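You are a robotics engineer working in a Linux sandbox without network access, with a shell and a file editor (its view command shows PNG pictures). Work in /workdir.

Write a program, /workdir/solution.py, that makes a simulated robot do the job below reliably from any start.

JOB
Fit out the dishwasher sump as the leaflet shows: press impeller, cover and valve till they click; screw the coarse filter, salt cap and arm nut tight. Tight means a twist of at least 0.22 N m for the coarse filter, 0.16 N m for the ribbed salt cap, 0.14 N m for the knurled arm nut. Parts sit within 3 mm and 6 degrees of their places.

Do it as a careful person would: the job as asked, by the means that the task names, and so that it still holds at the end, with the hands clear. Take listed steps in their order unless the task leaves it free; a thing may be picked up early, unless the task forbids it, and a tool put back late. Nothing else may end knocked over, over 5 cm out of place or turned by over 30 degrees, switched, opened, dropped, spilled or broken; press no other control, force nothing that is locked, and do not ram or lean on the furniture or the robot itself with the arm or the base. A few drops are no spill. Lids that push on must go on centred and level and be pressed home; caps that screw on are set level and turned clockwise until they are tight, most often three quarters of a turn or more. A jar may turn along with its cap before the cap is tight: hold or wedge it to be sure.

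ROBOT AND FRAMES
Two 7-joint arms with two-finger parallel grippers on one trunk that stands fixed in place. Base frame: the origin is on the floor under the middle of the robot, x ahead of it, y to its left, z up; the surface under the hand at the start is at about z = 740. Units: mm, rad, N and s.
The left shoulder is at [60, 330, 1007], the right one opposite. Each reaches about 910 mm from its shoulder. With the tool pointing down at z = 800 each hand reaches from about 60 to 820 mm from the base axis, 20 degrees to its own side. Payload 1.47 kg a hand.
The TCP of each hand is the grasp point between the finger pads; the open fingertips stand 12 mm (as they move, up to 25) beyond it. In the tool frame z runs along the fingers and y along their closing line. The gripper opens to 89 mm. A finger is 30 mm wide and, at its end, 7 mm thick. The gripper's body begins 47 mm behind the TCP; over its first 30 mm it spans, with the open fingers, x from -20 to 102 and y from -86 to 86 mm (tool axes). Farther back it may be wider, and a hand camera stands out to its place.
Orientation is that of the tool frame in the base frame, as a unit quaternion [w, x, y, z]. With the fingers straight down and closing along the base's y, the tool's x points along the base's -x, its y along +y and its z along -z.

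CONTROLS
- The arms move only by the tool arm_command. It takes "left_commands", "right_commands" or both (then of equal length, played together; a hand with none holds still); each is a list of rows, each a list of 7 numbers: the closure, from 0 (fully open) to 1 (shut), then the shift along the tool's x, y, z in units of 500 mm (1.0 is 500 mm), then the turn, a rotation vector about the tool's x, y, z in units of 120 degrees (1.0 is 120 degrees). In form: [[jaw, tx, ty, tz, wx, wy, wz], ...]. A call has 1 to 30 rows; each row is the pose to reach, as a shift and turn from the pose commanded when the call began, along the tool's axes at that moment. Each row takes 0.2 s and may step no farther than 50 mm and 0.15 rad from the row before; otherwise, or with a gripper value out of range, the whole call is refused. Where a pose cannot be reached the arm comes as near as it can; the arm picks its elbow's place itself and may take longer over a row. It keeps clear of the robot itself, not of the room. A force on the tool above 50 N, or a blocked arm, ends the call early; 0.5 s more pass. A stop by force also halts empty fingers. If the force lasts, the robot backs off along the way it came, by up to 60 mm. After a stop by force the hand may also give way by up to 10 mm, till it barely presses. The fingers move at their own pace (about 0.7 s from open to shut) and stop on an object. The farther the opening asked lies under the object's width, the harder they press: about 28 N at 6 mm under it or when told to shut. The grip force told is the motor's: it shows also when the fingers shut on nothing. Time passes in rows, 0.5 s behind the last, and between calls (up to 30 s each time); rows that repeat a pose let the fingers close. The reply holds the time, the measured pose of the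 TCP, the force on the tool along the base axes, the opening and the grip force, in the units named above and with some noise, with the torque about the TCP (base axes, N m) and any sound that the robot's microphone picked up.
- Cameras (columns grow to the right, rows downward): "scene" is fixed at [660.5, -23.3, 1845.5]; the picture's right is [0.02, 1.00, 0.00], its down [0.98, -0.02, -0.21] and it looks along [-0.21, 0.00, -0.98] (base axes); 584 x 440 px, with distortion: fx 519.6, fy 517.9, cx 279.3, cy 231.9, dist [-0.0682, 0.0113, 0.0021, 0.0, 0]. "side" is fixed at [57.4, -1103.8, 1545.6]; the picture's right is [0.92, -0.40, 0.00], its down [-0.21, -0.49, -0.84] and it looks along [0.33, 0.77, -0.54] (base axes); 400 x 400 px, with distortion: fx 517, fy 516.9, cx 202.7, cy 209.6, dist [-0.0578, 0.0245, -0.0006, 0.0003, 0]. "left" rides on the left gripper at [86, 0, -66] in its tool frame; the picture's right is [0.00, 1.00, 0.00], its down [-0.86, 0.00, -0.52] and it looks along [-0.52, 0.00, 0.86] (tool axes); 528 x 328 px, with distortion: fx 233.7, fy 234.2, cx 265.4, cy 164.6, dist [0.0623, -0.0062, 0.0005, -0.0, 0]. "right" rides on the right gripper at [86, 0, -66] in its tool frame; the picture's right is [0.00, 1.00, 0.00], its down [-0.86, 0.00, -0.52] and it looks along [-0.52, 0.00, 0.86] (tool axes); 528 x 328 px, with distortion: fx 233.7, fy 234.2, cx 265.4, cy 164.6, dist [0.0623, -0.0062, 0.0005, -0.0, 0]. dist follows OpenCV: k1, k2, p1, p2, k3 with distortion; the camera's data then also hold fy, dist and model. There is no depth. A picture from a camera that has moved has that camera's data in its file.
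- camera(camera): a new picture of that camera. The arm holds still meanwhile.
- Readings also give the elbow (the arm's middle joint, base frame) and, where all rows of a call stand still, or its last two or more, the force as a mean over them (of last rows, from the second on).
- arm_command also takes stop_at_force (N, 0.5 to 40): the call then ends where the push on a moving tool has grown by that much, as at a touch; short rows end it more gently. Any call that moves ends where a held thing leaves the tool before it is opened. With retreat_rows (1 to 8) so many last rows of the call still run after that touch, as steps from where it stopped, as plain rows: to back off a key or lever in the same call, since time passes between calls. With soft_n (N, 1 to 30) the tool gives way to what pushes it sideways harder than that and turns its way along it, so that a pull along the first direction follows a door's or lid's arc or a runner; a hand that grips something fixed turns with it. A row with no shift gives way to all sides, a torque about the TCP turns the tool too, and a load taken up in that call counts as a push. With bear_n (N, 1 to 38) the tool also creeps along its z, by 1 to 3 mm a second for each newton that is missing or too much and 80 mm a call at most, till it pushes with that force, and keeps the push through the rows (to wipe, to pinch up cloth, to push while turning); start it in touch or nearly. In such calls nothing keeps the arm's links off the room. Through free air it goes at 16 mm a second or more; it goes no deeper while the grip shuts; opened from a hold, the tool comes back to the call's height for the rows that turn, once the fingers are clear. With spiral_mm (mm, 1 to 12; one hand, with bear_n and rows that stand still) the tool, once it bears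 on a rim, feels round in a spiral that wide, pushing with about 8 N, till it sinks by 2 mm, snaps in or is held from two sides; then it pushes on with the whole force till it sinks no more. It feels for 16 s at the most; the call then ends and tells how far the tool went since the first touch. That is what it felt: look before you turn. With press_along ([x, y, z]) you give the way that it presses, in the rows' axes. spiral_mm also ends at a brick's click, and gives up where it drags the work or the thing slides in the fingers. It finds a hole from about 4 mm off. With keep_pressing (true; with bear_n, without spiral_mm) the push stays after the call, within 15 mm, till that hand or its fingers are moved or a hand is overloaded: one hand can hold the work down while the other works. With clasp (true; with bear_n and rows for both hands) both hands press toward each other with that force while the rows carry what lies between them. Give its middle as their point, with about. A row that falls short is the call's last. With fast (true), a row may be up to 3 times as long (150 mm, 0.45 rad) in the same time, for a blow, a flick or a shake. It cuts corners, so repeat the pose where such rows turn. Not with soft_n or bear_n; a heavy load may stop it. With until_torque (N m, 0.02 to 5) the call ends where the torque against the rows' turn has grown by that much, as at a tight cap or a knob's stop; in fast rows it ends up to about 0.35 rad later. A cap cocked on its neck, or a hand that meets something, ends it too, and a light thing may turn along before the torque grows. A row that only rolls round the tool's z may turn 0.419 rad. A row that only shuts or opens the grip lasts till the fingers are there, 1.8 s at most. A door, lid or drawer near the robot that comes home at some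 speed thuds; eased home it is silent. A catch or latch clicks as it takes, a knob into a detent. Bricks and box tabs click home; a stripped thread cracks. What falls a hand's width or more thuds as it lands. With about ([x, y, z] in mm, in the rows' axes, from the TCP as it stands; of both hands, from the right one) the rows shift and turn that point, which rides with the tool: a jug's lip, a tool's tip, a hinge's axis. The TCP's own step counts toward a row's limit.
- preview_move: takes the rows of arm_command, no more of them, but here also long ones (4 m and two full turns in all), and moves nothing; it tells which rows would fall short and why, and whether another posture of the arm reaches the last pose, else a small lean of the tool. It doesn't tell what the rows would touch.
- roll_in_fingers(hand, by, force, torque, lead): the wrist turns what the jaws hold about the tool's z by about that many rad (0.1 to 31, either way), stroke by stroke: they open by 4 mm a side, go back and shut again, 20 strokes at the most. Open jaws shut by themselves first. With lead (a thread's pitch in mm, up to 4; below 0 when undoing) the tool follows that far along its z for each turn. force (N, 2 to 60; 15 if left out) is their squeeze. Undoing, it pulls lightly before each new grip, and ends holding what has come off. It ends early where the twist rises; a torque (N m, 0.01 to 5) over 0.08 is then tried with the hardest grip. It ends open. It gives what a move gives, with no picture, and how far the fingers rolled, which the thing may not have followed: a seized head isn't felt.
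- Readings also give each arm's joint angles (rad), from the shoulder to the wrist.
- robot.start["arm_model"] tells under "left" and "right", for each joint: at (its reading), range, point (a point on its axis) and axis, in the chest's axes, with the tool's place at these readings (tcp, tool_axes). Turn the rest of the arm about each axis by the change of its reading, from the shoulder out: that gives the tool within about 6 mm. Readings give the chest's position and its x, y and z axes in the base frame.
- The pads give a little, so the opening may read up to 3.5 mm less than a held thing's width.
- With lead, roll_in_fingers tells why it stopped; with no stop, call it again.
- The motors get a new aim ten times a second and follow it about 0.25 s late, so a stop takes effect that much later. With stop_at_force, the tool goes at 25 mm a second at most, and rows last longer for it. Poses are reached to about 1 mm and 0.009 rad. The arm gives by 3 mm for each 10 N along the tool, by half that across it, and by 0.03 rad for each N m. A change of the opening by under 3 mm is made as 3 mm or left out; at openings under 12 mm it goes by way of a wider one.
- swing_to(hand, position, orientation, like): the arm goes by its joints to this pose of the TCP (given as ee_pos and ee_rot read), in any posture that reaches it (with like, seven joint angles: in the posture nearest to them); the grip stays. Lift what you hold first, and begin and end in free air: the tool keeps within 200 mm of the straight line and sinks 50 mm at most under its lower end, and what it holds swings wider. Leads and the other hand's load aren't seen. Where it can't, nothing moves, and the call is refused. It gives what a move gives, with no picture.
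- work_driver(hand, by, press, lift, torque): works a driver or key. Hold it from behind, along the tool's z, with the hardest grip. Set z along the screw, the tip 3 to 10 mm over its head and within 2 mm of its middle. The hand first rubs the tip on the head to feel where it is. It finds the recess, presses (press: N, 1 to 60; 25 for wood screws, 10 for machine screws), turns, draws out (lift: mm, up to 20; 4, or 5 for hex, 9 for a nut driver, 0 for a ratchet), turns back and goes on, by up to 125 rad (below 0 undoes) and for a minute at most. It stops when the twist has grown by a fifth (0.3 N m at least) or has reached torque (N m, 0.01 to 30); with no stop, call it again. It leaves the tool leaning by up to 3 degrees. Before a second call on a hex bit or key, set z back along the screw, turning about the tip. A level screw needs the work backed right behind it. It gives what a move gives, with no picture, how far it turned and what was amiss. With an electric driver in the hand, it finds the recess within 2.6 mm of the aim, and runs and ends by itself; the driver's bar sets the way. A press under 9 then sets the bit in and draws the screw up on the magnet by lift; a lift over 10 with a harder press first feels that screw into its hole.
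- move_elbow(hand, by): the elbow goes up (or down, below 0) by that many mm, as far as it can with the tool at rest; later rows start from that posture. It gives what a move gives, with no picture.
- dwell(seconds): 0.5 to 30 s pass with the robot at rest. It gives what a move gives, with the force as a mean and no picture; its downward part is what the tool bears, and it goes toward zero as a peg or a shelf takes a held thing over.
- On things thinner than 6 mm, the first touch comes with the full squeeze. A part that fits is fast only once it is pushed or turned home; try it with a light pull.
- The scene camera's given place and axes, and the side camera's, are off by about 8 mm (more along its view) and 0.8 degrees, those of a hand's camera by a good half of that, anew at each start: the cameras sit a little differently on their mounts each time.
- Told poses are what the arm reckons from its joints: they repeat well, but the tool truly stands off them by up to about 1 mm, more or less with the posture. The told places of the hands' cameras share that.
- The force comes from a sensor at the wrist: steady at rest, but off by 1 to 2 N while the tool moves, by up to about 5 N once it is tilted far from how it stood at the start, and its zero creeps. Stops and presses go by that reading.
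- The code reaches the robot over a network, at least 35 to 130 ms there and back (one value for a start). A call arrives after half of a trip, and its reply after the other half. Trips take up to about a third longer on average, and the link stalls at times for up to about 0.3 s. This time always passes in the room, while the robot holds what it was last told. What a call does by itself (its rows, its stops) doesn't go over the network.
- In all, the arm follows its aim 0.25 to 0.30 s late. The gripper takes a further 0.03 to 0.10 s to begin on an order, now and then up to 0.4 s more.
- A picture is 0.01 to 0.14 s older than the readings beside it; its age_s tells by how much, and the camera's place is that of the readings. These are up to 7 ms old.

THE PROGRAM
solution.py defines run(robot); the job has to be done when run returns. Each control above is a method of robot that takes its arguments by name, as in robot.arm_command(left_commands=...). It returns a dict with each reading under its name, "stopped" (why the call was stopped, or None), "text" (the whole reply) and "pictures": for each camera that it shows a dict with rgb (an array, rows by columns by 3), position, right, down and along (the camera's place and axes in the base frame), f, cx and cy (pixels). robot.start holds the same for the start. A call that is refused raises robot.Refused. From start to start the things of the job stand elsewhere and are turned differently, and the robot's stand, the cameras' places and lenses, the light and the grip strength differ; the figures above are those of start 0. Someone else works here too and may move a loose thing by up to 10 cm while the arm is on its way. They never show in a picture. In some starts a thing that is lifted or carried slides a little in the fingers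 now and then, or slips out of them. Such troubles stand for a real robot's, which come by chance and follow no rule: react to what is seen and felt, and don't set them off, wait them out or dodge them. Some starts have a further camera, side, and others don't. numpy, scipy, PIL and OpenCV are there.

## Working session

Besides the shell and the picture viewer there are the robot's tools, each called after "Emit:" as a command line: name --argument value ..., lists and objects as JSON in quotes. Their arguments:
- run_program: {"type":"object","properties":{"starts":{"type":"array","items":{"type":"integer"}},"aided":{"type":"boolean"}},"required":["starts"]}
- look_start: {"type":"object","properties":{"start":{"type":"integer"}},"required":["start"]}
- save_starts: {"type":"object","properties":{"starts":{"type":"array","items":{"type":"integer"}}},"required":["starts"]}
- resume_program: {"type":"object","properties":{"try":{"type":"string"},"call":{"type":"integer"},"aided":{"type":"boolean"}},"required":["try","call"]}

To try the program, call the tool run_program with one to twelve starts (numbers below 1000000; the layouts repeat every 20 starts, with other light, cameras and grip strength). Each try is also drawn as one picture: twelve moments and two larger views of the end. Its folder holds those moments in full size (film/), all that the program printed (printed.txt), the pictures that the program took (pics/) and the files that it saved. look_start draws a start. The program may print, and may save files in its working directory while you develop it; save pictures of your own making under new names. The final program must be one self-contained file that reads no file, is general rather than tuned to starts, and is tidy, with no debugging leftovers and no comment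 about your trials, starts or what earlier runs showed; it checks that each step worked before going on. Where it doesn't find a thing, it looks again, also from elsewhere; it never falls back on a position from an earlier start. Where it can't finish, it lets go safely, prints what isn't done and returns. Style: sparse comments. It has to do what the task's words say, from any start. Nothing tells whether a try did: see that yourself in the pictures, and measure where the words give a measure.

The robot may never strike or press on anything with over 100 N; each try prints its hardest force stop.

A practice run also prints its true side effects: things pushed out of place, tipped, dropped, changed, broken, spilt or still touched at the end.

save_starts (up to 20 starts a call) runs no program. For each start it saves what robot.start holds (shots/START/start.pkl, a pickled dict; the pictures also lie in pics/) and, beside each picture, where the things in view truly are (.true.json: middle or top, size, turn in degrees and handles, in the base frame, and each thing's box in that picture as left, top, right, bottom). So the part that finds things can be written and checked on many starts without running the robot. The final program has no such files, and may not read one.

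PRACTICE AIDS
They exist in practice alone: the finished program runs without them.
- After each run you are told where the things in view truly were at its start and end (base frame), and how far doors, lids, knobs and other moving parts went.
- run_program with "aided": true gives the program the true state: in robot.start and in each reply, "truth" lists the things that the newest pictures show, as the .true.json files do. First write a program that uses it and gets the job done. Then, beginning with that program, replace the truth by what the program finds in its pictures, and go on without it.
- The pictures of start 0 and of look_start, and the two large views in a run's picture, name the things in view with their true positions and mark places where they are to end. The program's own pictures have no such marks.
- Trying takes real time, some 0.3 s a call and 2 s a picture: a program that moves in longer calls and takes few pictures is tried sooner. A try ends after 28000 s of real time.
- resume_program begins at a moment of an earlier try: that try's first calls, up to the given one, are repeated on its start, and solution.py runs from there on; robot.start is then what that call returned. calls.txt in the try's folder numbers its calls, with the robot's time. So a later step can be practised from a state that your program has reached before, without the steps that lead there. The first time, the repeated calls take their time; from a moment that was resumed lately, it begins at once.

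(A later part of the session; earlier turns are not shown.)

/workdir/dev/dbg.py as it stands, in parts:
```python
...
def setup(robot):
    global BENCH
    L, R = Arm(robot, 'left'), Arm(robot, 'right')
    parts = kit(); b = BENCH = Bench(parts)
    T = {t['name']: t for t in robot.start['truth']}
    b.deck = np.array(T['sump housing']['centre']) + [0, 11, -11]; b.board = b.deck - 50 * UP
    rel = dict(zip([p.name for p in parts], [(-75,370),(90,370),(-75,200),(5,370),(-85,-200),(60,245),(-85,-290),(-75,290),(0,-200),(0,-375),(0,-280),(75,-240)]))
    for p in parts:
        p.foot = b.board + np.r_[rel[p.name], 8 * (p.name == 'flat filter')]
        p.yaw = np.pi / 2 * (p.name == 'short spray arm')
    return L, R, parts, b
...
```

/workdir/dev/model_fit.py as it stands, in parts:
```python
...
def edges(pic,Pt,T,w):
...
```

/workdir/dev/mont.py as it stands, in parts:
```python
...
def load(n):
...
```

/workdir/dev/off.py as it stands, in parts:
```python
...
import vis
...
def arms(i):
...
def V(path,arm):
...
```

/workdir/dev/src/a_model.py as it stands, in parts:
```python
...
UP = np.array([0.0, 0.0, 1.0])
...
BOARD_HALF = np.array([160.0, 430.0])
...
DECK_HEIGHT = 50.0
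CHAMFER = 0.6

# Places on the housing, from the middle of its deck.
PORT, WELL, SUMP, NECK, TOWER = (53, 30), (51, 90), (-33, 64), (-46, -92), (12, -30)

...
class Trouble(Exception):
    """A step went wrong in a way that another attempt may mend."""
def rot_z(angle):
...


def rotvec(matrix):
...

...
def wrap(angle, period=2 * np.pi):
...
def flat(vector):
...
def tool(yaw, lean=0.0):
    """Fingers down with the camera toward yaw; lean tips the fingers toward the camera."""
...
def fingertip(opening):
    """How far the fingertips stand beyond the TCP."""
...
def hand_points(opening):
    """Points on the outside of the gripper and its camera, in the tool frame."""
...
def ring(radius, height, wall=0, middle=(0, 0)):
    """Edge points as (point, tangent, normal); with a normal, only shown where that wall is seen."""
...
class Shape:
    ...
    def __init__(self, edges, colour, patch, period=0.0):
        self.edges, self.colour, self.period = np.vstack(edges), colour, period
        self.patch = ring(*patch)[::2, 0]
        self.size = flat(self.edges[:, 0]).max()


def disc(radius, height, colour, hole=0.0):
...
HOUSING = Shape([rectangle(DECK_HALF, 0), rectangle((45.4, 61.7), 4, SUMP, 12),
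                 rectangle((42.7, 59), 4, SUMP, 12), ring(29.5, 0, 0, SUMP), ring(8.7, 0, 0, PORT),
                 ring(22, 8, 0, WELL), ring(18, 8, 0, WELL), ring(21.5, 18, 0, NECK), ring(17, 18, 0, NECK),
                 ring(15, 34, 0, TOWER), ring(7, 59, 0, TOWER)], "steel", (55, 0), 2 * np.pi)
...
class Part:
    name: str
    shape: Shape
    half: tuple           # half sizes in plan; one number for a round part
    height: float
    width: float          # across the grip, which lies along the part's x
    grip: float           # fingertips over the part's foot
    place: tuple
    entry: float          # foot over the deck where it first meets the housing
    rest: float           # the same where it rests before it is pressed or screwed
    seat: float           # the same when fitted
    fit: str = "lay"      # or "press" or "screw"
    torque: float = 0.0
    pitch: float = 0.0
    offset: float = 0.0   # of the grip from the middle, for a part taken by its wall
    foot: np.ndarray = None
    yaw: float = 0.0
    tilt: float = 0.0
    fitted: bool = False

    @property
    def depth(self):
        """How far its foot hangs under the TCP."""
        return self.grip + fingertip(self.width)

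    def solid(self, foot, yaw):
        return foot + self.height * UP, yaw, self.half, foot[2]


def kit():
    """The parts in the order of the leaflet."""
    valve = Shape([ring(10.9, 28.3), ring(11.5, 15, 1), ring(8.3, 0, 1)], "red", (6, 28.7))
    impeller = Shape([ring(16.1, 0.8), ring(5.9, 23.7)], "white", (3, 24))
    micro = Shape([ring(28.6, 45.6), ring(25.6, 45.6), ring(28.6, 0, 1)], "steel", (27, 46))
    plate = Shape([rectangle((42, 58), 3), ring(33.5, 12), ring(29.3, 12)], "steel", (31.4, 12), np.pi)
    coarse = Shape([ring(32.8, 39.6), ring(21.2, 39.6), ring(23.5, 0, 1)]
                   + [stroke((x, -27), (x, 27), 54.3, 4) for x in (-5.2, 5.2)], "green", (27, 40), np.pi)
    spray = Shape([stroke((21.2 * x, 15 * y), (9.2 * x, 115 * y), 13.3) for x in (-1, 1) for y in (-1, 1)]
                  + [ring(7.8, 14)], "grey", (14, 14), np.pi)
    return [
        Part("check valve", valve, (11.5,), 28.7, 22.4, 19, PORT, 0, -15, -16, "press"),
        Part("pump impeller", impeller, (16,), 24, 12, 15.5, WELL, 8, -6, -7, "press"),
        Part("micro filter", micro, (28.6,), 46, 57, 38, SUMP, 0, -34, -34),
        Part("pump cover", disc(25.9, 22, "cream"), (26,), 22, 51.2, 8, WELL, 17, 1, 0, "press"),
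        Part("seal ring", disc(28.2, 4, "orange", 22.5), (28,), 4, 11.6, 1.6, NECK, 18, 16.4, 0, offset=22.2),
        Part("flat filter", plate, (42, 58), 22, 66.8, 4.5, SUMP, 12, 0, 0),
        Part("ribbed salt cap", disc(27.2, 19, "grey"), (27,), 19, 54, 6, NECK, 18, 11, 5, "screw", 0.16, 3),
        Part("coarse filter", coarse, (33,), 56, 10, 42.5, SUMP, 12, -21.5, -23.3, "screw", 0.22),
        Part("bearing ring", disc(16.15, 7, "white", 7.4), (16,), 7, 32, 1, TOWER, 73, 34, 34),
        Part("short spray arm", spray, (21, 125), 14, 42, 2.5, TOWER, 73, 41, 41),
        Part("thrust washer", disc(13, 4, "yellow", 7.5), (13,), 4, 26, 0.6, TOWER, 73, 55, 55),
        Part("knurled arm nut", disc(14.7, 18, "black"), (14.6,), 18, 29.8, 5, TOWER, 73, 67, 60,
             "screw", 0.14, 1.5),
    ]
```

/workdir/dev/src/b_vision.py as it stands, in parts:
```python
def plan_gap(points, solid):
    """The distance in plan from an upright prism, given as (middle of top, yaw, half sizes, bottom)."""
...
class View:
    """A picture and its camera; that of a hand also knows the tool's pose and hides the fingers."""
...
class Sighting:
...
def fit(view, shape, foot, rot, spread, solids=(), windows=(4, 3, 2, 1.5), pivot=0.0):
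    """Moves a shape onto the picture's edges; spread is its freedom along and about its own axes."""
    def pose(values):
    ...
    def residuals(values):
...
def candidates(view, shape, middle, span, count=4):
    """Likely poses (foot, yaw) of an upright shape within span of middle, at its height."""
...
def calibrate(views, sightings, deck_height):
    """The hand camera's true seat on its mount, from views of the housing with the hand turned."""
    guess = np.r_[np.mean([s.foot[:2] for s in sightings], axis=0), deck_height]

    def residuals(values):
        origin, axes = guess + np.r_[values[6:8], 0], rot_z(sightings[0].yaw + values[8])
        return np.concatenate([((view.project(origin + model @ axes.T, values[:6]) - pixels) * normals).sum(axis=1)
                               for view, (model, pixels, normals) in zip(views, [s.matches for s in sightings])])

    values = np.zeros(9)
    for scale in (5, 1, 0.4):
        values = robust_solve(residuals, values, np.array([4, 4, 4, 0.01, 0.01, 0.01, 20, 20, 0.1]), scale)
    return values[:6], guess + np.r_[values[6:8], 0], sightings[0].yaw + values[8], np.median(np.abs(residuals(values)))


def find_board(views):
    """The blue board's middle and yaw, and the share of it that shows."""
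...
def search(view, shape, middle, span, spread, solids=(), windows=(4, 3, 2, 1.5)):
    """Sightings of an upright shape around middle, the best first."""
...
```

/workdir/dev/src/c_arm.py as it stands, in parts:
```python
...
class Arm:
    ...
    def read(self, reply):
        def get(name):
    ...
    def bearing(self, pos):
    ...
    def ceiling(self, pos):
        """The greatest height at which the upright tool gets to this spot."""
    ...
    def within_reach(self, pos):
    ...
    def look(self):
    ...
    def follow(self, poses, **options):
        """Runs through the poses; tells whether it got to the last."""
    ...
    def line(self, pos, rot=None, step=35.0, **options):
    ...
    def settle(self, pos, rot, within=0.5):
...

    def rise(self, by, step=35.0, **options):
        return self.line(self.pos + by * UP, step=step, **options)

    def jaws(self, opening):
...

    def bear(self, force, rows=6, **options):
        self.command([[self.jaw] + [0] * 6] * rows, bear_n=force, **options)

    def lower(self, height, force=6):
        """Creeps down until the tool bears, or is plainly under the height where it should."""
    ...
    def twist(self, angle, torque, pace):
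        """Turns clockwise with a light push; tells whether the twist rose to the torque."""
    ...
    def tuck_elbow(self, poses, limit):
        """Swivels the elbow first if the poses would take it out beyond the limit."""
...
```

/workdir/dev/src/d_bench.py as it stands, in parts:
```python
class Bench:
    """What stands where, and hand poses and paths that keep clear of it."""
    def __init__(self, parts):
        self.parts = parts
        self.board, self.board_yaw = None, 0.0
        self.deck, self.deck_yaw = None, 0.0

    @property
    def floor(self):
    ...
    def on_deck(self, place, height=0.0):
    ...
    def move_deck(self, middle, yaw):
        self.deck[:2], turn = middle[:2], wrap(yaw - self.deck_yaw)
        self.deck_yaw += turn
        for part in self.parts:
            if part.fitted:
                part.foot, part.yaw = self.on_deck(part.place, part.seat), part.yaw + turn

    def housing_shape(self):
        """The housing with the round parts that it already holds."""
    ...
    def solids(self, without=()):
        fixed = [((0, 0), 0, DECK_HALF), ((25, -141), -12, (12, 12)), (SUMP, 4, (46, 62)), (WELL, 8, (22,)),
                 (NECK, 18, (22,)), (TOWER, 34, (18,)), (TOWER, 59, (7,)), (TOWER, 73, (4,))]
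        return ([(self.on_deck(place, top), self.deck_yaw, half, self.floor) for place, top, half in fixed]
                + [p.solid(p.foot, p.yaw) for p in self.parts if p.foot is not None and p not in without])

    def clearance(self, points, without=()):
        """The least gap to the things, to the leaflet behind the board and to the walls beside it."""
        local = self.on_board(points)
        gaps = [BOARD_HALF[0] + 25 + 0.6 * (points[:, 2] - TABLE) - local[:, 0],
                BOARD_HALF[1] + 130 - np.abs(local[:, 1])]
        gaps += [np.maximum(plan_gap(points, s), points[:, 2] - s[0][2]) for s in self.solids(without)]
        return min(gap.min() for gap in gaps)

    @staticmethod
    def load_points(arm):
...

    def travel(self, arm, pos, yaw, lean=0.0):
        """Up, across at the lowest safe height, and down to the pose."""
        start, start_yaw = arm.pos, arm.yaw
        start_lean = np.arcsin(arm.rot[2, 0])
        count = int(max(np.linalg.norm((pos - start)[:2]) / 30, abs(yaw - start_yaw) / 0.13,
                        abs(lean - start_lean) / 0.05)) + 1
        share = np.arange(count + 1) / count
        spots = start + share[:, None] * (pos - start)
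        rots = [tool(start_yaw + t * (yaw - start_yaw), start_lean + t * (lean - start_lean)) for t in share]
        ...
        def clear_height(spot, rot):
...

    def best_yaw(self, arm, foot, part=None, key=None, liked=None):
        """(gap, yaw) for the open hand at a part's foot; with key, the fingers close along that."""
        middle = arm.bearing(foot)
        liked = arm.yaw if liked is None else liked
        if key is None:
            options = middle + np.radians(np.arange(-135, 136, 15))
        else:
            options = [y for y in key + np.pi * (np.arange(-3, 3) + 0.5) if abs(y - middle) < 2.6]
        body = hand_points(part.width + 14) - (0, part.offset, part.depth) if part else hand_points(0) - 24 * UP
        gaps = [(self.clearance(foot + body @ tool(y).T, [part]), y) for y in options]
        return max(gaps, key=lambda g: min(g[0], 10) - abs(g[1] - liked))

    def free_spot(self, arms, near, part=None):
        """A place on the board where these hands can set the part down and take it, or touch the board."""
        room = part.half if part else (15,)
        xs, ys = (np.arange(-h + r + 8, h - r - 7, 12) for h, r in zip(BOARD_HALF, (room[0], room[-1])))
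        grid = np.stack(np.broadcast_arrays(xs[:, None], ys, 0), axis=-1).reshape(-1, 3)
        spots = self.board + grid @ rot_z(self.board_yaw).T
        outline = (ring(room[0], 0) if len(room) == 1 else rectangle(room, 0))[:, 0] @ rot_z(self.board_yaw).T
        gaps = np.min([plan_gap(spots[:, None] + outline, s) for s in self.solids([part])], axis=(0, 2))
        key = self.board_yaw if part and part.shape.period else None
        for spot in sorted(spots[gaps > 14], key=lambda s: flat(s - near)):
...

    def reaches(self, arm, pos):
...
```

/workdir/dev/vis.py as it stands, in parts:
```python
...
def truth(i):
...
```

View /tmp/b01.png

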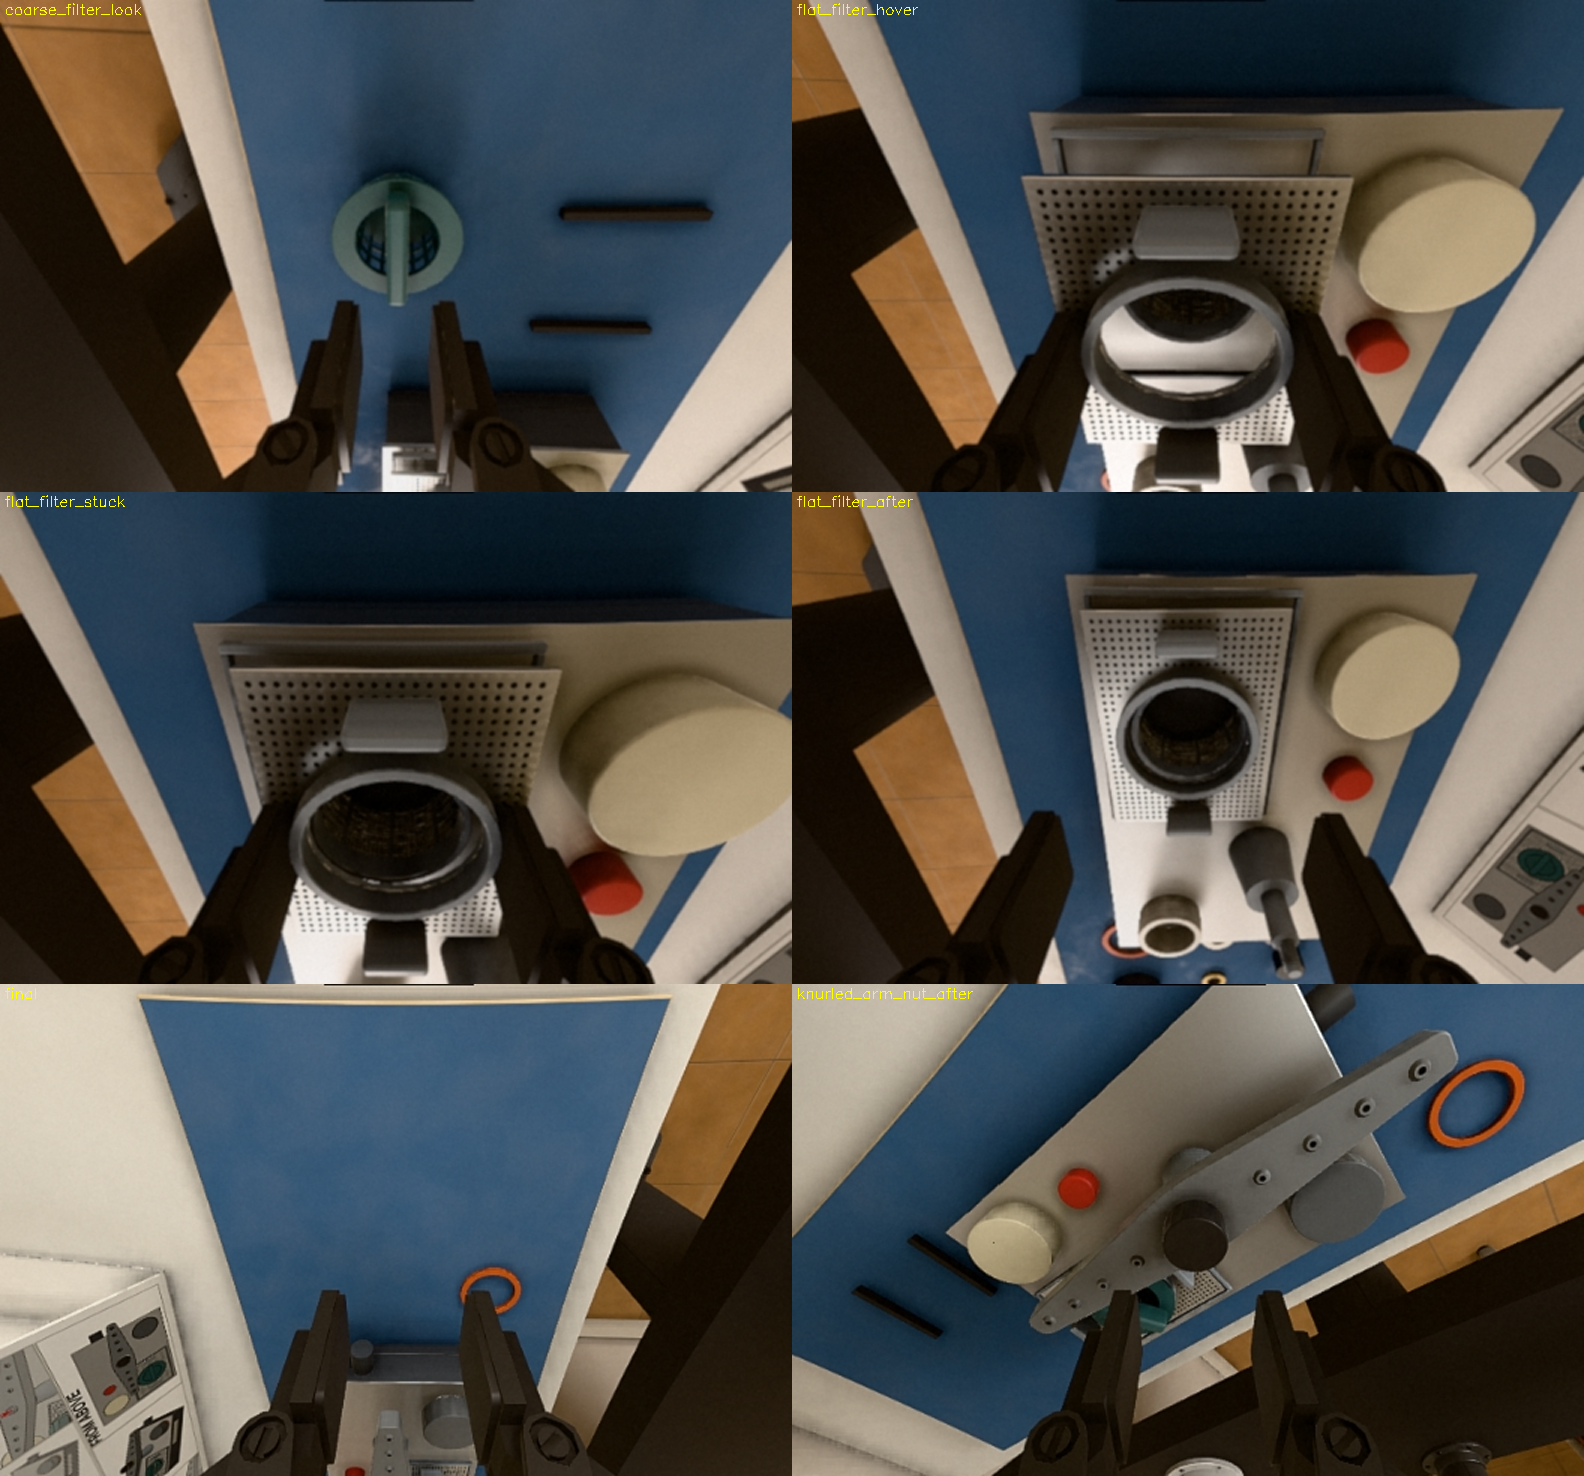

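```bash
cd /workdir/dev && python3 - <<'EOF'
import re
def sub(f,a,b,n=1):
    s=open(f).read(); assert s.count(a)>=1,(f,a); open(f,'w').write(s.replace(a,b,n))
A='src/a_model.py'
sub(A,'''    foot: np.ndarray = None
    yaw: float = 0.0
    tilt: float = 0.0
    fitted: bool = False
''','''    stand: float = 0.0    # height of its rests on the board
    foot: np.ndarray = None
    yaw: float = 0.0
    placed: bool = False
    fitted: bool = False
''')
sub(A,'''    def solid(self, foot, yaw):
''','''    @property
    def key(self):
        """The direction in which the fingers must close, if there is one."""
        return self.yaw if self.shape.period else None

    def solid(self, foot, yaw):
''')
sub(A,'SUMP, 12, 0, 0),','SUMP, 12, 0, 0, stand=8),')
sub(A,'''CHAMFER = 0.6
''','''CHAMFER = 0.6
WRIST_SWING = 2.45
PART_IN_TOOL = np.array([[0, 1, 0], [1, 0, 0], [0, 0, -1.0]])
''')
B='src/b_vision.py'
sub(B,", sightings[0].yaw + values[8], np.median(np.abs(residuals(values)))",", sightings[0].yaw + values[8]")
sub(B,'''        self.patch = ring(*patch)[::2, 0]''','''        self.patch = ring(*patch)[::2, 0]''') if False else None
sub(A,'''        self.size = flat(self.edges[:, 0]).max()
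''','''        self.size = flat(self.edges[:, 0]).max()
        self.spin = 0.1 if period else 0.0
''')
C='src/c_arm.py'
sub(C,'''    def rise(self, by, step=35.0, **options):
        return self.line(self.pos + by * UP, step=step, **options)
''','''    def rise(self, by):
        """Straight up, also out of a push that has left the arm's aim under the tool."""
        goal = self.pos + by * UP
        for _ in range(3):
            if not self.line(goal, step=20):
                raise Trouble(f"the {self.side} hand was stopped as it rose")
            if self.pos[2] > goal[2] - 2:
                return
''')
sub(C,'''    def bear(self, force''','''    def open_for(self, part):
        """Has the next move open the jaws a little wider than the part."""
        self.jaw = 1 - (part.width + (8 if part.offset else 14)) / 89

    def holds(self, part):
        return abs(self.opening - part.width) < 2 and self.squeeze > 10

    def release(self):
        part, self.load = self.load, None
        self.bear(1, 3)
        self.jaws(part.width + 10)

    def bear(self, force''')
D='src/d_bench.py'
sub(D,'''        self.deck, self.deck_yaw = None, 0.0
''','''        self.deck, self.deck_yaw = None, 0.0
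        self.rests = []
''')
sub(D,'''            if part.fitted:
                part.foot, part.yaw = self.on_deck(part.place, part.seat), part.yaw + turn
''','''            if part.placed:
                part.foot, part.yaw = self.on_deck(part.place, part.seat), part.yaw + turn
''')
sub(D,'''if p.foot is not None and p not in without])

''','''if p.foot is not None and p not in without])

    def taken(self, part, foot, without):
        """Whether something else is known to be where the part seems to be."""
        if foot[2] < self.floor + DECK_HEIGHT / 2:
            return any(plan_gap(foot, s) < min(part.half) / 2 and s[3] < self.floor + 30 for s in self.solids(without))
        return any(p.fitted and flat(p.foot - foot) < 12 and abs(p.shape.size - part.shape.size) < 6
                   for p in self.parts)

''')
s=open(D).read()
i=s.index('    def travel(self'); j=s.index('    def best_yaw(')
s=s[:i]+'''    def clear_height(self, arm, spot, rot):
        """The height of the TCP at which the hand and its load graze what stands at this spot."""
        body = np.vstack([hand_points(arm.opening), hand_points(89 * (1 - arm.jaw)), self.load_points(arm)])
        points = np.r_[spot[:2], 0] + body @ rot.T
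        heights = [self.floor - points[:, 2].min()]
        for solid in self.solids([arm.load]):
            near = plan_gap(points, solid) < 22
            if near.any():
                heights.append(solid[0][2] - points[near, 2].min())
        return max(heights)

    def travel(self, arm, pos, yaw):
        """Up, across at a height that clears everything, and down to the pose."""
        start, start_yaw = arm.pos, arm.yaw
        count = int(max(flat(pos - start) / 30, abs(yaw - start_yaw) / 0.13)) + 1
        share = np.arange(count + 1) / count
        spots = start + share[:, None] * (pos - start)
        rots = [tool(start_yaw + t * (yaw - start_yaw)) for t in share]
        needed = np.array([self.clear_height(arm, s, r) for s, r in zip(spots, rots)])
        tallest = max([0] + [p.height for p in self.parts if not p.placed and p is not arm.load])
        hanging = arm.hold[2] if arm.load else fingertip(0)
        height = max(needed.max() + 15, self.floor + tallest + hanging + 8, min(start[2], pos[2]))
        level = np.linspace(max(start[2], height), max(pos[2], height), count + 1)
        level = np.maximum(np.minimum(level, [arm.ceiling(s) for s in spots]), needed + 6)
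        poses = [(np.r_[s[:2], z], r) for s, z, r in zip(spots, level, rots)]
        if level[0] > start[2] + 2:
            arm.rise(level[0] - start[2])
        arm.tuck_elbow(poses[1::2] + [(pos, rots[-1])], arm.sign * self.board[1] + BOARD_HALF[1] + 140)
        down = [(poses[-1][0] + (pos - poses[-1][0]) * t, rots[-1])
                for t in np.linspace(0, 1, int(abs(level[-1] - pos[2]) / 30) + 2)]
        if not arm.follow(poses[1:] + down + down[-1:]):
            raise Trouble(f"the {arm.side} hand was stopped on its way")
        if np.linalg.norm(arm.pos - pos) > 3:
            arm.settle(pos, rots[-1], within=2)

'''+s[j:]
s=s.replace('for s in self.solids([part])], axis=(0, 2))','for s in self.solids([part]) + self.rests], axis=(0, 2))')
open(D,'w').write(s)
EOF
cat > src/e_lookout.py <<'EOF'
class Lookout:
    """Finds the board, the housing and the parts, and keeps the bench's record of them true."""

    def __init__(self, robot, arms, bench):
        self.robot, self.arms, self.bench = robot, arms, bench

    def park(self, arm):
        """To the end of the board, looking along it."""
        spot = arm.within_reach(self.bench.board + rot_z(self.bench.board_yaw) @ [0, arm.sign * 335, 195])
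        if np.linalg.norm(arm.pos - spot) > 10:
            self.bench.travel(arm, spot, arm.sign * np.pi / 2)

    def go(self, arm, pos, yaw):
        self.park(self.arms[arm is self.arms[0]])
        self.bench.travel(arm, pos, yaw)

    def look_from(self, arm, pos, yaw):
        pos = np.r_[pos[:2], max(pos[2], self.bench.clear_height(arm, pos, tool(yaw)) + 15)]
        self.go(arm, arm.within_reach(pos), yaw)
        return arm.look()

    def find_bench(self):
        bench = self.bench
        views = [View(picture) for picture in self.robot.start["pictures"].values()]
        for turn in (0.8, 0.8, 0):
            board, yaw, share = find_board(views)
            if share > 0.5:
                bench.board, bench.board_yaw = board, yaw
                bench.deck, bench.deck_yaw = board + DECK_HEIGHT * UP, yaw
                return
            for arm in self.arms if turn else ():
                arm.line(arm.pos, tool(arm.yaw - turn * np.sign(arm.yaw)))
                views += [arm.look(), View(self.robot.camera(camera="scene")["pictures"]["scene"])]
        raise Trouble("the kit board is not to be seen")

    def survey(self):
        bench, options = self.bench, []
        if bench.board is None:
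            self.find_bench()
        for arm in self.arms[::-1]:
            arm.jaw = 0.0
            self.calibrate(arm)
            self.park(arm)
            view, half = arm.look(), bench.board + rot_z(bench.board_yaw) @ [0, arm.sign * 260, 0]
            for part in bench.parts:
                options += self.sightings(view, part, half, (180, 190), {0, part.stand})
        for part in self.assign(options, bench.parts):
            self.hunt(part, bench.board)
        bench.rests = [p.solid(p.foot, p.yaw) for p in bench.parts if p.stand]
        for arm in self.arms[::-1]:
            self.touch_board(arm)

    def calibrate(self, arm):
        """Finds the housing and, from its looks with the hand turned, how the camera sits."""
        bench, views, sightings = self.bench, [], []
        for height, turn in ((150, -1.6), (115, 1.6), (190, 0.8), (190, -2.2), (130, 0)):
            pos = arm.within_reach(bench.deck + height * UP)
            self.go(arm, pos, arm.bearing(pos) + arm.sign * turn)
            view = arm.look()
            best = max((search(view, HOUSING, bench.deck + dz * UP, (120, 120), (20, 20, 6, 0.015, 0.015, 0.1),
                               windows=(7, 5, 4, 3, 2))[0] for dz in (-8, 0, 8)), key=lambda s: s.score)
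            if best.score < 0.6:
                continue
            views.append(view)
            sightings.append(best)
            bench.move_deck(best.foot, best.yaw)
            if len(views) < 2:
                continue
            for _ in range(2):
                arm.mount[:], middle, yaw = calibrate(views, sightings, bench.deck[2])
                bench.move_deck(middle, yaw)
                sightings = [fit(v, HOUSING, bench.deck, rot_z(yaw), (2, 2, 1, 0.003, 0.003, 0.01), bench.solids(),
                                 (3, 2, 1.5)) for v in views]
            if min(s.support for s in sightings) > 0.65:
                return
            views, sightings = views[-1:], [best]
        raise Trouble("the housing is not to be seen")

    def touch_board(self, arm):
        """Learns how far the arm's told height is off."""
        bench = self.bench
        spot = bench.free_spot([arm], bench.board + rot_z(bench.board_yaw) @ [-30, arm.sign * 170, 0])
        arm.jaw = 1.0
        self.review(self.look_from(arm, spot + 110 * UP, bench.best_yaw(arm, spot)[1]))
        spot = bench.free_spot([arm], spot)
        self.go(arm, spot + (fingertip(0) + 14) * UP, bench.best_yaw(arm, spot)[1])
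        arm.lower(spot[2] + fingertip(0))
        bias = arm.pos[2] - fingertip(0) - bench.floor
        arm.rise(25)
        if abs(bias) > 10:
            raise Trouble("the board is not where it seemed to be")
        arm.bias += bias
        arm.pos = arm.pos - bias * UP

    def follow_housing(self, view, extra=()):
        """Brings the housing's pose up to date from this view; tells whether it shows there."""
        bench, shape = self.bench, self.bench.housing_shape()
        solids, spread = bench.solids() + list(extra), (2, 2, 0.3, 0.002, 0.002, 0.015)
        seen = fit(view, shape, bench.deck, rot_z(bench.deck_yaw), spread, solids, (5, 3, 2, 1.5))
        if seen.support < 0.6:
            foot, yaw = candidates(view, shape, bench.deck, (110, 110))[0]
            seen = fit(view, shape, foot, rot_z(yaw), (5, 5, 0.3, 0.002, 0.002, 0.05), extra, (7, 5, 3, 2, 1.5))
            if seen.support < 0.5 or seen.shown < 0.35:
                return False
        bench.move_deck(seen.foot, seen.yaw)
        return True

    def sightings(self, view, part, middle, span, levels):
        """Likely places of the part around middle, at these heights over the board."""
        return [(seen, part) for level in levels
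                for seen in search(view, part.shape, np.r_[middle[:2], self.bench.floor + level], span,
                                   (3, 3, 4, 0, 0, part.shape.spin)) if seen.score > 0.58]

    def assign(self, options, parts):
        """Gives each part the best of its sightings that no other thing takes up; returns those left over."""
        left = list(parts)
        for seen, part in sorted(options, key=lambda o: -o[0].score):
            if part in left and not self.bench.taken(part, seen.foot, left):
                part.foot, part.yaw = seen.foot, seen.yaw
                left.remove(part)
        return left

    def review(self, view):
        """Follows the loose parts that this view shows to have moved."""
        bench, moved = self.bench, []
        for part in bench.parts:
            if part.foot is not None and not part.placed:
                seen = fit(view, part.shape, part.foot, rot_z(part.yaw), (3, 3, 3, 0, 0, part.shape.spin),
                           bench.solids([part]), (6, 4, 3, 2, 1.5))
                if seen.shown > 0.6 and seen.score < 0.45:
                    moved.append(part)
        self.assign([s for p in moved for s in self.sightings(view, p, p.foot, (115, 115), {0, p.stand})], moved)

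    def in_place(self, view, part, level):
        """The best sighting of the part in its place on the housing, at about this level."""
        bench = self.bench
        turns = np.arange(0, part.shape.period + 0.01, 0.15) if part.fit == "screw" else [0]
        spread = (2, 2, 3, 0.05, 0.05, part.shape.spin)
        return max((fit(view, part.shape, bench.on_deck(part.place, level), rot_z(bench.deck_yaw + turn), spread,
                        bench.solids([part])) for turn in turns), key=lambda s: s.score)

    def hunt(self, part, near):
        """Looks for a part from several sides: around near, then over the whole board."""
        bench, part.foot, part.placed = self.bench, None, False
        stations = [(near, turn) for turn in (1.2, -1.2, 0)]
        stations += [(bench.board + rot_z(bench.board_yaw) @ [0, y, 0], turn)
                     for y in (-280, 0, 280) for turn in (-1.5, 1.5)]
        for middle, turn in stations:
            arm = min(self.arms, key=lambda a: flat(middle - a.shoulder))
            pos, arm.jaw = np.r_[middle[:2], bench.floor + 190], 0.0
            view = self.look_from(arm, pos, arm.bearing(pos) + arm.sign * turn)
            self.review(view)
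            if flat(middle - bench.deck) < 200 and self.follow_housing(view):
                seen = self.in_place(view, part, min(part.rest, part.seat + 7) if not part.offset else part.seat)
                if seen.score > 0.6:
                    part.foot, part.yaw, part.placed = seen.foot, seen.yaw, True
                    return
            if not self.assign(self.sightings(view, part, middle, (200, 200), {0, part.stand, DECK_HEIGHT}), [part]):
                return
        raise Trouble(f"the {part.name} is not to be seen")

    def locate(self, arm, part):
        """Takes a close look at the part, which leaves the open hand just above it."""
        bench = self.bench
        arm.open_for(part)
        for _ in range(3):
            aim = part.foot
            view = self.look_from(arm, aim + (part.height + 70) * UP, bench.best_yaw(arm, aim, part, part.key)[1])
            self.review(view)
            if flat(part.foot - aim) > 10:
                continue
            solids, spin = bench.solids([part]), part.shape.spin
            seen = search(view, part.shape, aim, (20, 20), (3, 3, 4, 0, 0, spin), solids)[0]
            if seen.score < 0.5:
                break
            for level in bench.floor + np.array([0, part.stand, DECK_HEIGHT]):
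                if abs(seen.foot[2] - level) < 3:
                    foot = seen.foot + (view.origin - seen.foot) * (level - seen.foot[2]) / (view.origin - seen.foot)[2]
                    seen = fit(view, part.shape, foot, seen.rot, (3, 3, 0, 0, 0, spin), solids, (3, 2, 1.5))
            part.foot, part.yaw = seen.foot, seen.yaw
            if flat(part.foot - aim) < 10:
                return
        raise Trouble(f"the {part.name} is not where it was")

    def line_up(self, arm):
        """Sees how the held part hangs and where the housing is; returns the part's turn in the fingers."""
        view, part = arm.look(), arm.load
        rot, foot = view.tool_rot @ PART_IN_TOOL, view.tool_pos + view.tool_rot @ arm.hold
        windows, spin = (6, 4, 3, 2, 1.5), part.shape.spin / 2
        loose = fit(view, part.shape, foot, rot, (1.5, 3, 4, 0.1, 0.03, spin), (), windows, part.grip)
        tight = fit(view, part.shape, foot, rot, (1, 2 if part.offset else 0, 2, 0, 0, spin), (), windows)
        if not self.follow_housing(view, [part.solid(tight.foot, tight.yaw)]):
            raise Trouble("the housing is not to be seen")
        if loose.support > tight.support + 0.15 and loose.tilt > 0.12:
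            raise Trouble(f"the {part.name} has slid in the fingers")
        if tight.support < 0.3:
            return 0.0
        arm.hold[:2] = (view.tool_rot.T @ (tight.foot - view.tool_pos))[:2]
        return rotvec(rot.T @ tight.rot)[2]
EOF
rm src/e_job.py
cat > src/f_job.py <<'EOF'
class Job:
    def __init__(self, robot):
        self.robot = robot
        self.arms = [Arm(robot, "left"), Arm(robot, "right")]
        self.bench = Bench(kit())
        self.lookout = Lookout(robot, self.arms, self.bench)
        self.lost_at = None

    def attempt(self, tries, step, *args):
        for _ in range(tries):
            try:
                step(*args)
                return True
            except (Trouble, self.robot.Refused) as trouble:
                print(f"{trouble}.")
                self.let_go()
        return False

    def let_go(self):
        """Empties the hands safely and lifts them clear."""
        for arm in self.arms:
            part = arm.load
            try:
                if part and arm.holds(part) and not part.placed:
                    self.set_down(arm, self.bench.free_spot([arm], arm.pos, part))
                elif part:
                    arm.release()
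                    self.lost_at = arm.pos
            except (Trouble, self.robot.Refused) as trouble:
                print(f"{trouble}.")
                arm.load = None
                arm.jaws(part.width + 10)

    def install(self, part):
        if self.lost_at is not None:
            near, self.lost_at = self.lost_at, None
            self.lookout.hunt(part, near)
        self.lost_at = None
        try:
            arm = self.hand_for(part)
            if not part.placed:
                self.take(arm, part)
                self.insert(arm, part)
            {"press": self.press, "screw": self.screw, "lay": self.lay}[part.fit](arm, part)
        except (Trouble, self.robot.Refused):
            self.lost_at = part.foot
            raise
        part.fitted = True

    def hand_for(self, part):
        """The arm that is to fit the part; if need be the other one first passes it along the board."""
        bench = self.bench
        ends = [part.foot + (part.height + 45) * UP, bench.on_deck(part.place, part.entry + part.depth + 22)]
        able = [arm for arm in self.arms if all(bench.reaches(arm, end) for end in ends)]
        if able:
            return min(able, key=lambda arm: max(flat(end - arm.shoulder) for end in ends))
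        giver, taker = (min(self.arms, key=lambda arm: flat(end - arm.shoulder)) for end in ends)
        if giver is not taker:
            self.take(giver, part)
            self.set_down(giver, bench.free_spot(self.arms, part.foot, part))
        return taker

    def take(self, arm, part):
        self.lookout.locate(arm, part)
        self.grip(arm, part, self.bench.best_yaw(arm, part.foot, part, part.key)[1])

    def grip(self, arm, part, yaw):
        rot = tool(yaw)
        pos = part.foot - rot @ [0, part.offset, part.depth]
        above = pos + (part.height - part.grip + 6) * UP
        arm.open_for(part)
        if abs(yaw - arm.yaw) > 0.15 or flat(pos - arm.pos) > 30:
            self.lookout.go(arm, np.r_[pos[:2], max(arm.pos[2], above[2] + 10)], yaw)
        for goal, within in ((above, 0.8), (pos, 0.5)):
            if not arm.line(goal, rot, stop_at_force=7):
                arm.rise(20)
                raise Trouble(f"the fingers met something at the {part.name}")
            arm.settle(goal, rot, within)
        arm.jaws(0)
        if not arm.holds(part):
            arm.jaws(part.width + 14)
            raise Trouble(f"the fingers missed the {part.name}")
        arm.load, arm.hold = part, arm.rot.T @ (part.foot - arm.pos)
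        arm.hold[1] = part.offset

    def set_down(self, arm, spot):
        bench, part = self.bench, arm.load
        yaw = bench.best_yaw(arm, spot, part, bench.board_yaw if part.shape.period else None)[1]
        pos = spot - tool(yaw) @ arm.hold
        self.lookout.go(arm, pos + 14 * UP, yaw)
        arm.lower(pos[2], 4)
        arm.release()
        part.foot, part.yaw = spot, yaw - np.pi / 2

    def insert(self, arm, part):
        """Brings the held part to rest in its place."""
        bench = self.bench
        seat = bench.on_deck(part.place, part.rest)
        keyed = part.shape.period and part.fit == "lay"
        if part.fit == "screw" and not part.pitch:
            yaw = arm.bearing(seat) + WRIST_SWING
        else:
            yaw = bench.best_yaw(arm, seat, part, bench.deck_yaw if keyed else None)[1]

        def over_place(level):
            return bench.on_deck(part.place, level) - tool(yaw) @ arm.hold

        for _ in range(3):
            self.lookout.go(arm, over_place(part.entry + 22), yaw)
            skew = self.lookout.line_up(arm)
            if keyed:
                yaw += wrap(bench.deck_yaw + np.pi / 2 - skew - yaw, np.pi)
            if not arm.holds(part):
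                raise Trouble(f"the {part.name} has slipped out")
            if flat(over_place(0) - arm.pos) > 8:
                continue
            arm.settle(over_place(part.entry + 3), tool(yaw))
            goal = over_place(part.rest)[2]
            arm.lower(goal, 5)
            if arm.pos[2] > goal + 2.5 and not keyed:
                arm.bear(8, 3, spiral_mm=4)
            if arm.pos[2] < goal + 3.2:
                part.foot, part.yaw, part.placed = bench.on_deck(part.place, part.seat), yaw - np.pi / 2, True
                return
            arm.rise(12)
        raise Trouble(f"the {part.name} does not go in")

    def feel(self, arm, part):
        """Sets the shut fingertips on the placed part; returns how far it stands over its seat."""
        if arm.load:
            arm.release()
        top = self.bench.on_deck(part.place, part.seat + part.height)
        pos, yaw = top + fingertip(0) * UP, self.bench.best_yaw(arm, top)[1]
        if flat(pos - arm.pos) < 10:
            arm.rise(max(pos[2] + 12 - arm.pos[2], 0))
        else:
            self.lookout.go(arm, pos + 40 * UP, yaw)
        arm.jaws(0)
        arm.settle(pos + 9 * UP, tool(yaw), 1)
        arm.lower(pos[2])
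        return arm.pos[2] - pos[2]

    def press(self, arm, part):
        arm.heard = ""
        if abs(self.feel(arm, part) - 1) < 3:
            for force in (15, 22, 30, 38):
                if "snap" not in arm.heard:
                    arm.bear(force, 5)
        arm.rise(20)
        if "snap" not in arm.heard:
            raise Trouble(f"the {part.name} did not click")

    def screw(self, arm, part):
        if arm.load is None:
            self.take(arm, part)
        torque, snug = 1.5 * part.torque, False
        for _ in range(5 if part.pitch else 0):
            arm.read(self.robot.roll_in_fingers(hand=arm.side, by=31, force=25, torque=torque, lead=part.pitch))
            snug = bool(arm.reply["stopped"])
            if snug:
                break
        for _ in range(7):
            if arm.yaw - arm.bearing(arm.pos) < 0.7 - WRIST_SWING:
                self.wind_back(arm, part)
            arm.jaws(0)
            arm.load, before = part, arm.yaw
            room = before - arm.bearing(arm.pos) + WRIST_SWING
            stopped = arm.twist(0.5, torque, 0.04) if snug else arm.twist(room, torque, 0.15)
            tight, snug = snug and stopped and before - arm.yaw < 0.2, stopped
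            arm.release()
            if tight:
                break
        else:
            raise Trouble(f"the {part.name} does not get tight")
        part.yaw = arm.yaw - np.pi / 2
        proud = self.feel(arm, part)
        arm.rise(20)
        if abs(proud) > 2.5:
            raise Trouble(f"the {part.name} is tight but not down")

    def wind_back(self, arm, part):
        """Takes the open hand half a turn back over the part."""
        pos, yaw = arm.pos, arm.yaw + np.pi
        arm.rise(part.height - part.grip + 8)
        arm.line(arm.pos, tool(yaw - np.pi / 2))
        arm.line(arm.pos, tool(yaw))
        arm.line(pos, tool(yaw), stop_at_force=7)
        arm.settle(pos, tool(yaw))

    def lay(self, arm, part):
        bench = self.bench
        if arm.load:
            arm.release()
        yaw = arm.yaw
        for turn in (0, -1.2 * np.sign(yaw - arm.bearing(part.foot))):
            view = self.lookout.look_from(arm, part.foot + (part.height + 70) * UP, yaw + turn)
            self.lookout.follow_housing(view)
            seen = self.lookout.in_place(view, part, part.seat)
            miss = seen.foot - bench.on_deck(part.place, part.seat)
            skew = abs(wrap(seen.yaw - bench.deck_yaw, np.pi))
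            if seen.score > 0.5 and np.linalg.norm(miss) < 2.8 and skew < 0.06:
                return
        raise Trouble(f"the {part.name} does not sit right")

    def do(self):
        """Returns what is left undone."""
        parts = self.bench.parts
        if self.attempt(3, self.lookout.survey):
            for part in parts:
                if not self.attempt(6, self.install, part):
                    break
        if self.bench.board is not None:
            for arm in self.arms:
                self.attempt(2, self.lookout.park, arm)
        return [part.name for part in parts if not part.fitted]


def run(robot):
    undone = Job(robot).do()
    print(f"Not fitted: {', '.join(undone)}." if undone else "The sump is fitted out.")
EOF
cat > /tmp/t9.py <<'EOF'
exec(open('/workdir/dev/off.py').read())
M=pickle.load(open('/workdir/dev/mounts.pkl','rb')); R={}; N={}
for i in (1,7,11,13,18,19):
    d=f'/workdir/runs/009_start{i}'; A=arms(i); TT=vis.truth(i); T=np.array(TT['sump housing']['centre'])+[0,11,-11]
    b=Bench(kit()); b.deck=T.astype(float); b.board=b.deck-50*UP; lo=Lookout(None,list(A.values()),b)
    for k,p in enumerate(b.parts):
        f=f"{d}/{p.name.replace(' ','_')}_after"
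        if not os.path.exists(f+'.pkl') or 'seal' in p.name: continue
        side='left' if TT[p.name]['centre'][1]>T[1] else 'right'; a=A[side]; a.mount[:]=M[i,side]
        v=V(f,a); p.placed=True; p.foot=b.on_deck(p.place,p.seat)
        ok=lo.follow_housing(v); s=lo.in_place(v,p,p.seat); m=s.foot-b.on_deck(p.place,p.seat)
        R.setdefault(p.name,[]).append([ok,s.score,s.shown,s.support,s.colour,*m,np.degrees(s.tilt),np.degrees(wrap(s.yaw-b.deck_yaw,np.pi))])
        p.fitted=True
        for q in b.parts[k+1:]:
            s=lo.in_place(v,q,min(q.rest,q.seat+7) if not q.offset else 0); N.setdefault(q.name,[]).append(s.score)
for n,r in R.items():
    print(n,'neg max %.2f'%max(N.get(n,[0]))); print(np.array(r))
EOF
python3 /tmp/t9.py
```

```text
check valve neg max 0.00
[[ 1.    0.91  0.79  0.91  0.94 -0.01 -0.75 -3.09  3.85  0.01]
 [ 1.    0.94  0.79  0.94  0.95  0.04 -1.28 -0.28  2.58 -0.  ]
 [ 1.    0.94  0.79  0.94  0.94  0.05 -0.09 -1.88  4.17 -0.  ]
 [ 1.    0.85  0.79  0.85  0.94  0.23 -1.1  -0.33  1.86  0.01]
 [ 1.    0.94  0.79  0.94  0.98  0.17 -0.87 -2.77  3.35 -0.02]
 [ 1.    0.79  0.79  0.79  0.92  0.45 -0.46 -1.34  2.41 -0.02]]
pump impeller neg max 0.00
[[ 1.    0.69  0.38  0.9   0.96 -0.05  0.24  1.32  1.31  0.  ]
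 [ 1.    0.77  0.38  1.    0.91  0.04  0.45  1.15  1.32  0.01]
 [ 1.    0.73  0.38  0.95  0.96 -0.16  0.57  1.51  1.47  0.  ]
 [ 1.    0.77  0.38  1.    0.89 -0.14  0.62  0.95  1.19 -0.  ]
 [ 1.    0.69  0.38  0.9   0.89 -0.04  0.26  1.14  1.17  0.  ]
 [ 1.    0.73  0.38  0.95  0.91 -0.13  0.44  1.14  1.46  0.  ]]
micro filter neg max 0.14
[[ 1.    0.88  0.87  0.88  0.93  0.79 -0.32 -0.87  0.55  0.  ]
 [ 1.    0.94  0.87  0.94  0.89 -0.77 -0.07  0.37  0.49 -0.  ]
 [ 1.    0.88  0.88  0.88  0.93 -0.45 -0.41  0.38  0.48  0.  ]
 [ 1.    0.92  0.88  0.92  0.89  0.24  0.27  0.15  0.41  0.  ]
 [ 1.    0.98  0.87  0.98  0.98  1.35  0.2  -0.34  0.31  0.  ]
 [ 1.    1.    0.87  1.    0.98  0.64  1.69  0.22  0.49 -0.  ]]
pump cover neg max 0.33
[[ 1.    0.81  0.83  0.81  0.99 -0.65 -0.25 -0.24  1.07 -0.  ]
 [ 1.    0.93  0.85  0.93  0.93 -0.28 -0.14 -0.69  1.11 -0.01]
 [ 1.    0.89  0.85  0.89  0.99 -0.72 -0.21 -0.61  1.03 -0.  ]
 [ 1.    0.93  0.87  0.93  0.98 -0.47 -0.16 -0.91  0.93 -0.  ]
 [ 1.    0.84  0.87  0.84  0.89 -0.72 -0.32 -0.35  0.62 -0.  ]
 [ 1.    0.87  0.88  0.87  0.88 -0.43 -0.12 -0.38  1.18 -0.01]]
flat filter neg max 0.62
[[ 1.    0.76  1.    0.76  0.92  0.04 -0.51 -0.39  1.06  0.16]
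 [ 1.    0.79  1.    0.79  0.89 -0.82  0.48 -0.59  0.2   0.09]
 [ 1.    0.87  1.    0.87  0.93 -0.03  0.69  0.03  0.23  0.14]
 [ 1.    0.84  1.    0.84  0.9  -0.64 -0.41 -0.54  0.75  0.11]
 [ 1.    0.34  1.    0.5   0.18 -0.11  0.7   1.64  1.19  0.39]
 [ 1.    0.72  1.    0.72  0.98  0.62 -0.77 -0.89  0.21  0.18]]
ribbed salt cap neg max 0.28
[[ 1.    0.85  1.    0.85  0.86 -0.03  0.13  0.58  0.27  0.  ]
 [ 0.    0.41  1.    0.41  0.79 -0.02 -1.12  3.38  3.37 -0.02]
 [ 1.    0.88  1.    0.88  0.91  0.25  0.16  0.26  1.17 -0.  ]
 [ 1.    0.83  1.    0.83  0.87  0.03  0.32 -0.05  1.45 -0.01]
 [ 1.    0.92  1.    0.92  0.97  0.02 -0.26  0.06  2.13 -0.01]
 [ 1.    0.87  1.    0.87  0.84  0.01  0.01  0.37  0.37  0.  ]]
coarse filter neg max 0.27
[[  1.     0.41   0.23   0.89   0.74   0.06   0.03   2.72   0.47  23.34]
 [  1.     0.07   0.22   0.3    0.07  -0.48   0.1    0.65   0.84 -11.73]
 [  1.     0.36   0.23   0.96   0.36   0.07   0.02   1.25   0.22  20.5 ]
 [  1.     0.42   0.87   0.68   0.14  -0.28  -0.02   0.64   0.9  -59.65]
 [  1.     0.65   0.9    0.72   0.5   -0.19  -0.26   0.79   0.6   25.  ]]
bearing ring neg max 0.37
[[ 1.    0.89  0.5   0.89  0.92  0.11  0.69  0.09  3.61 -0.01]
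 [ 1.    0.83  0.5   0.83  0.95  0.09  0.12 -0.03  3.1  -0.01]
 [ 1.    0.81  0.5   0.81  0.98 -0.18 -0.14 -0.7   2.28 -0.01]
 [ 1.    0.86  0.5   0.86  0.97  0.5   0.15 -0.76  2.56  0.  ]
 [ 1.    0.89  0.51  0.89  0.99  0.16  1.04 -0.61  2.29 -0.02]
 [ 1.    0.89  0.51  0.89  0.87 -0.08  1.56 -0.92  1.01  0.  ]]
short spray arm neg max 0.30
[[ 1.    0.83  0.81  0.83  0.91  0.05 -0.07 -0.08  0.29 -0.06]
 [ 1.    0.87  0.85  0.87  0.91  0.46 -0.56 -0.06  0.54 -0.2 ]
 [ 1.    0.81  0.85  0.81  0.93 -0.24  0.27 -0.32  0.13  0.05]
 [ 1.    0.85  0.82  0.85  0.9   0.68  0.46 -0.13  0.58  0.04]
 [ 1.    0.82  0.85  0.82  0.94  0.79  0.16 -0.46  0.66  0.29]
 [ 1.    0.82  0.62  0.82  0.84  0.27  1.3  -0.68  0.4   0.52]]
thrust washer neg max 0.31
[[ 1.    0.85  0.72  0.85  0.84 -0.03 -0.55  0.93  0.12  0.  ]
 [ 1.    0.84  0.76  0.84  0.91 -0.56 -0.33  0.96  0.34 -0.  ]
 [ 1.    0.82  0.75  0.82  0.89 -0.45  0.18  1.36  0.25  0.  ]
 [ 1.    0.82  0.75  0.82  0.91  0.58 -0.42  0.34  0.37 -0.  ]
 [ 1.    0.88  0.73  0.88  0.91 -0.38 -0.48  0.48  0.31  0.  ]
 [ 1.    0.76  0.74  0.94  0.35 -0.48 -0.33  0.8   0.46  0.  ]]
knurled arm nut neg max 0.31
[[ 1.    1.    1.    1.    0.87  0.27  0.07  1.18  1.1   0.  ]
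 [ 1.    0.78  1.    0.87  0.5  -0.05  0.02  0.76  0.72  0.  ]
 [ 1.    0.95  1.    0.95  0.87  0.16 -0.24  1.1   0.84  0.  ]
 [ 1.    0.92  1.    0.92  0.77 -0.07  0.04  0.83  0.84  0.  ]
 [ 1.    0.9   1.    0.95  0.59  0.54 -0.34  1.54  0.57  0.  ]
 [ 1.    0.92  1.    0.95  0.62  0.53 -0.46  1.66  0.67 -0.  ]]
```

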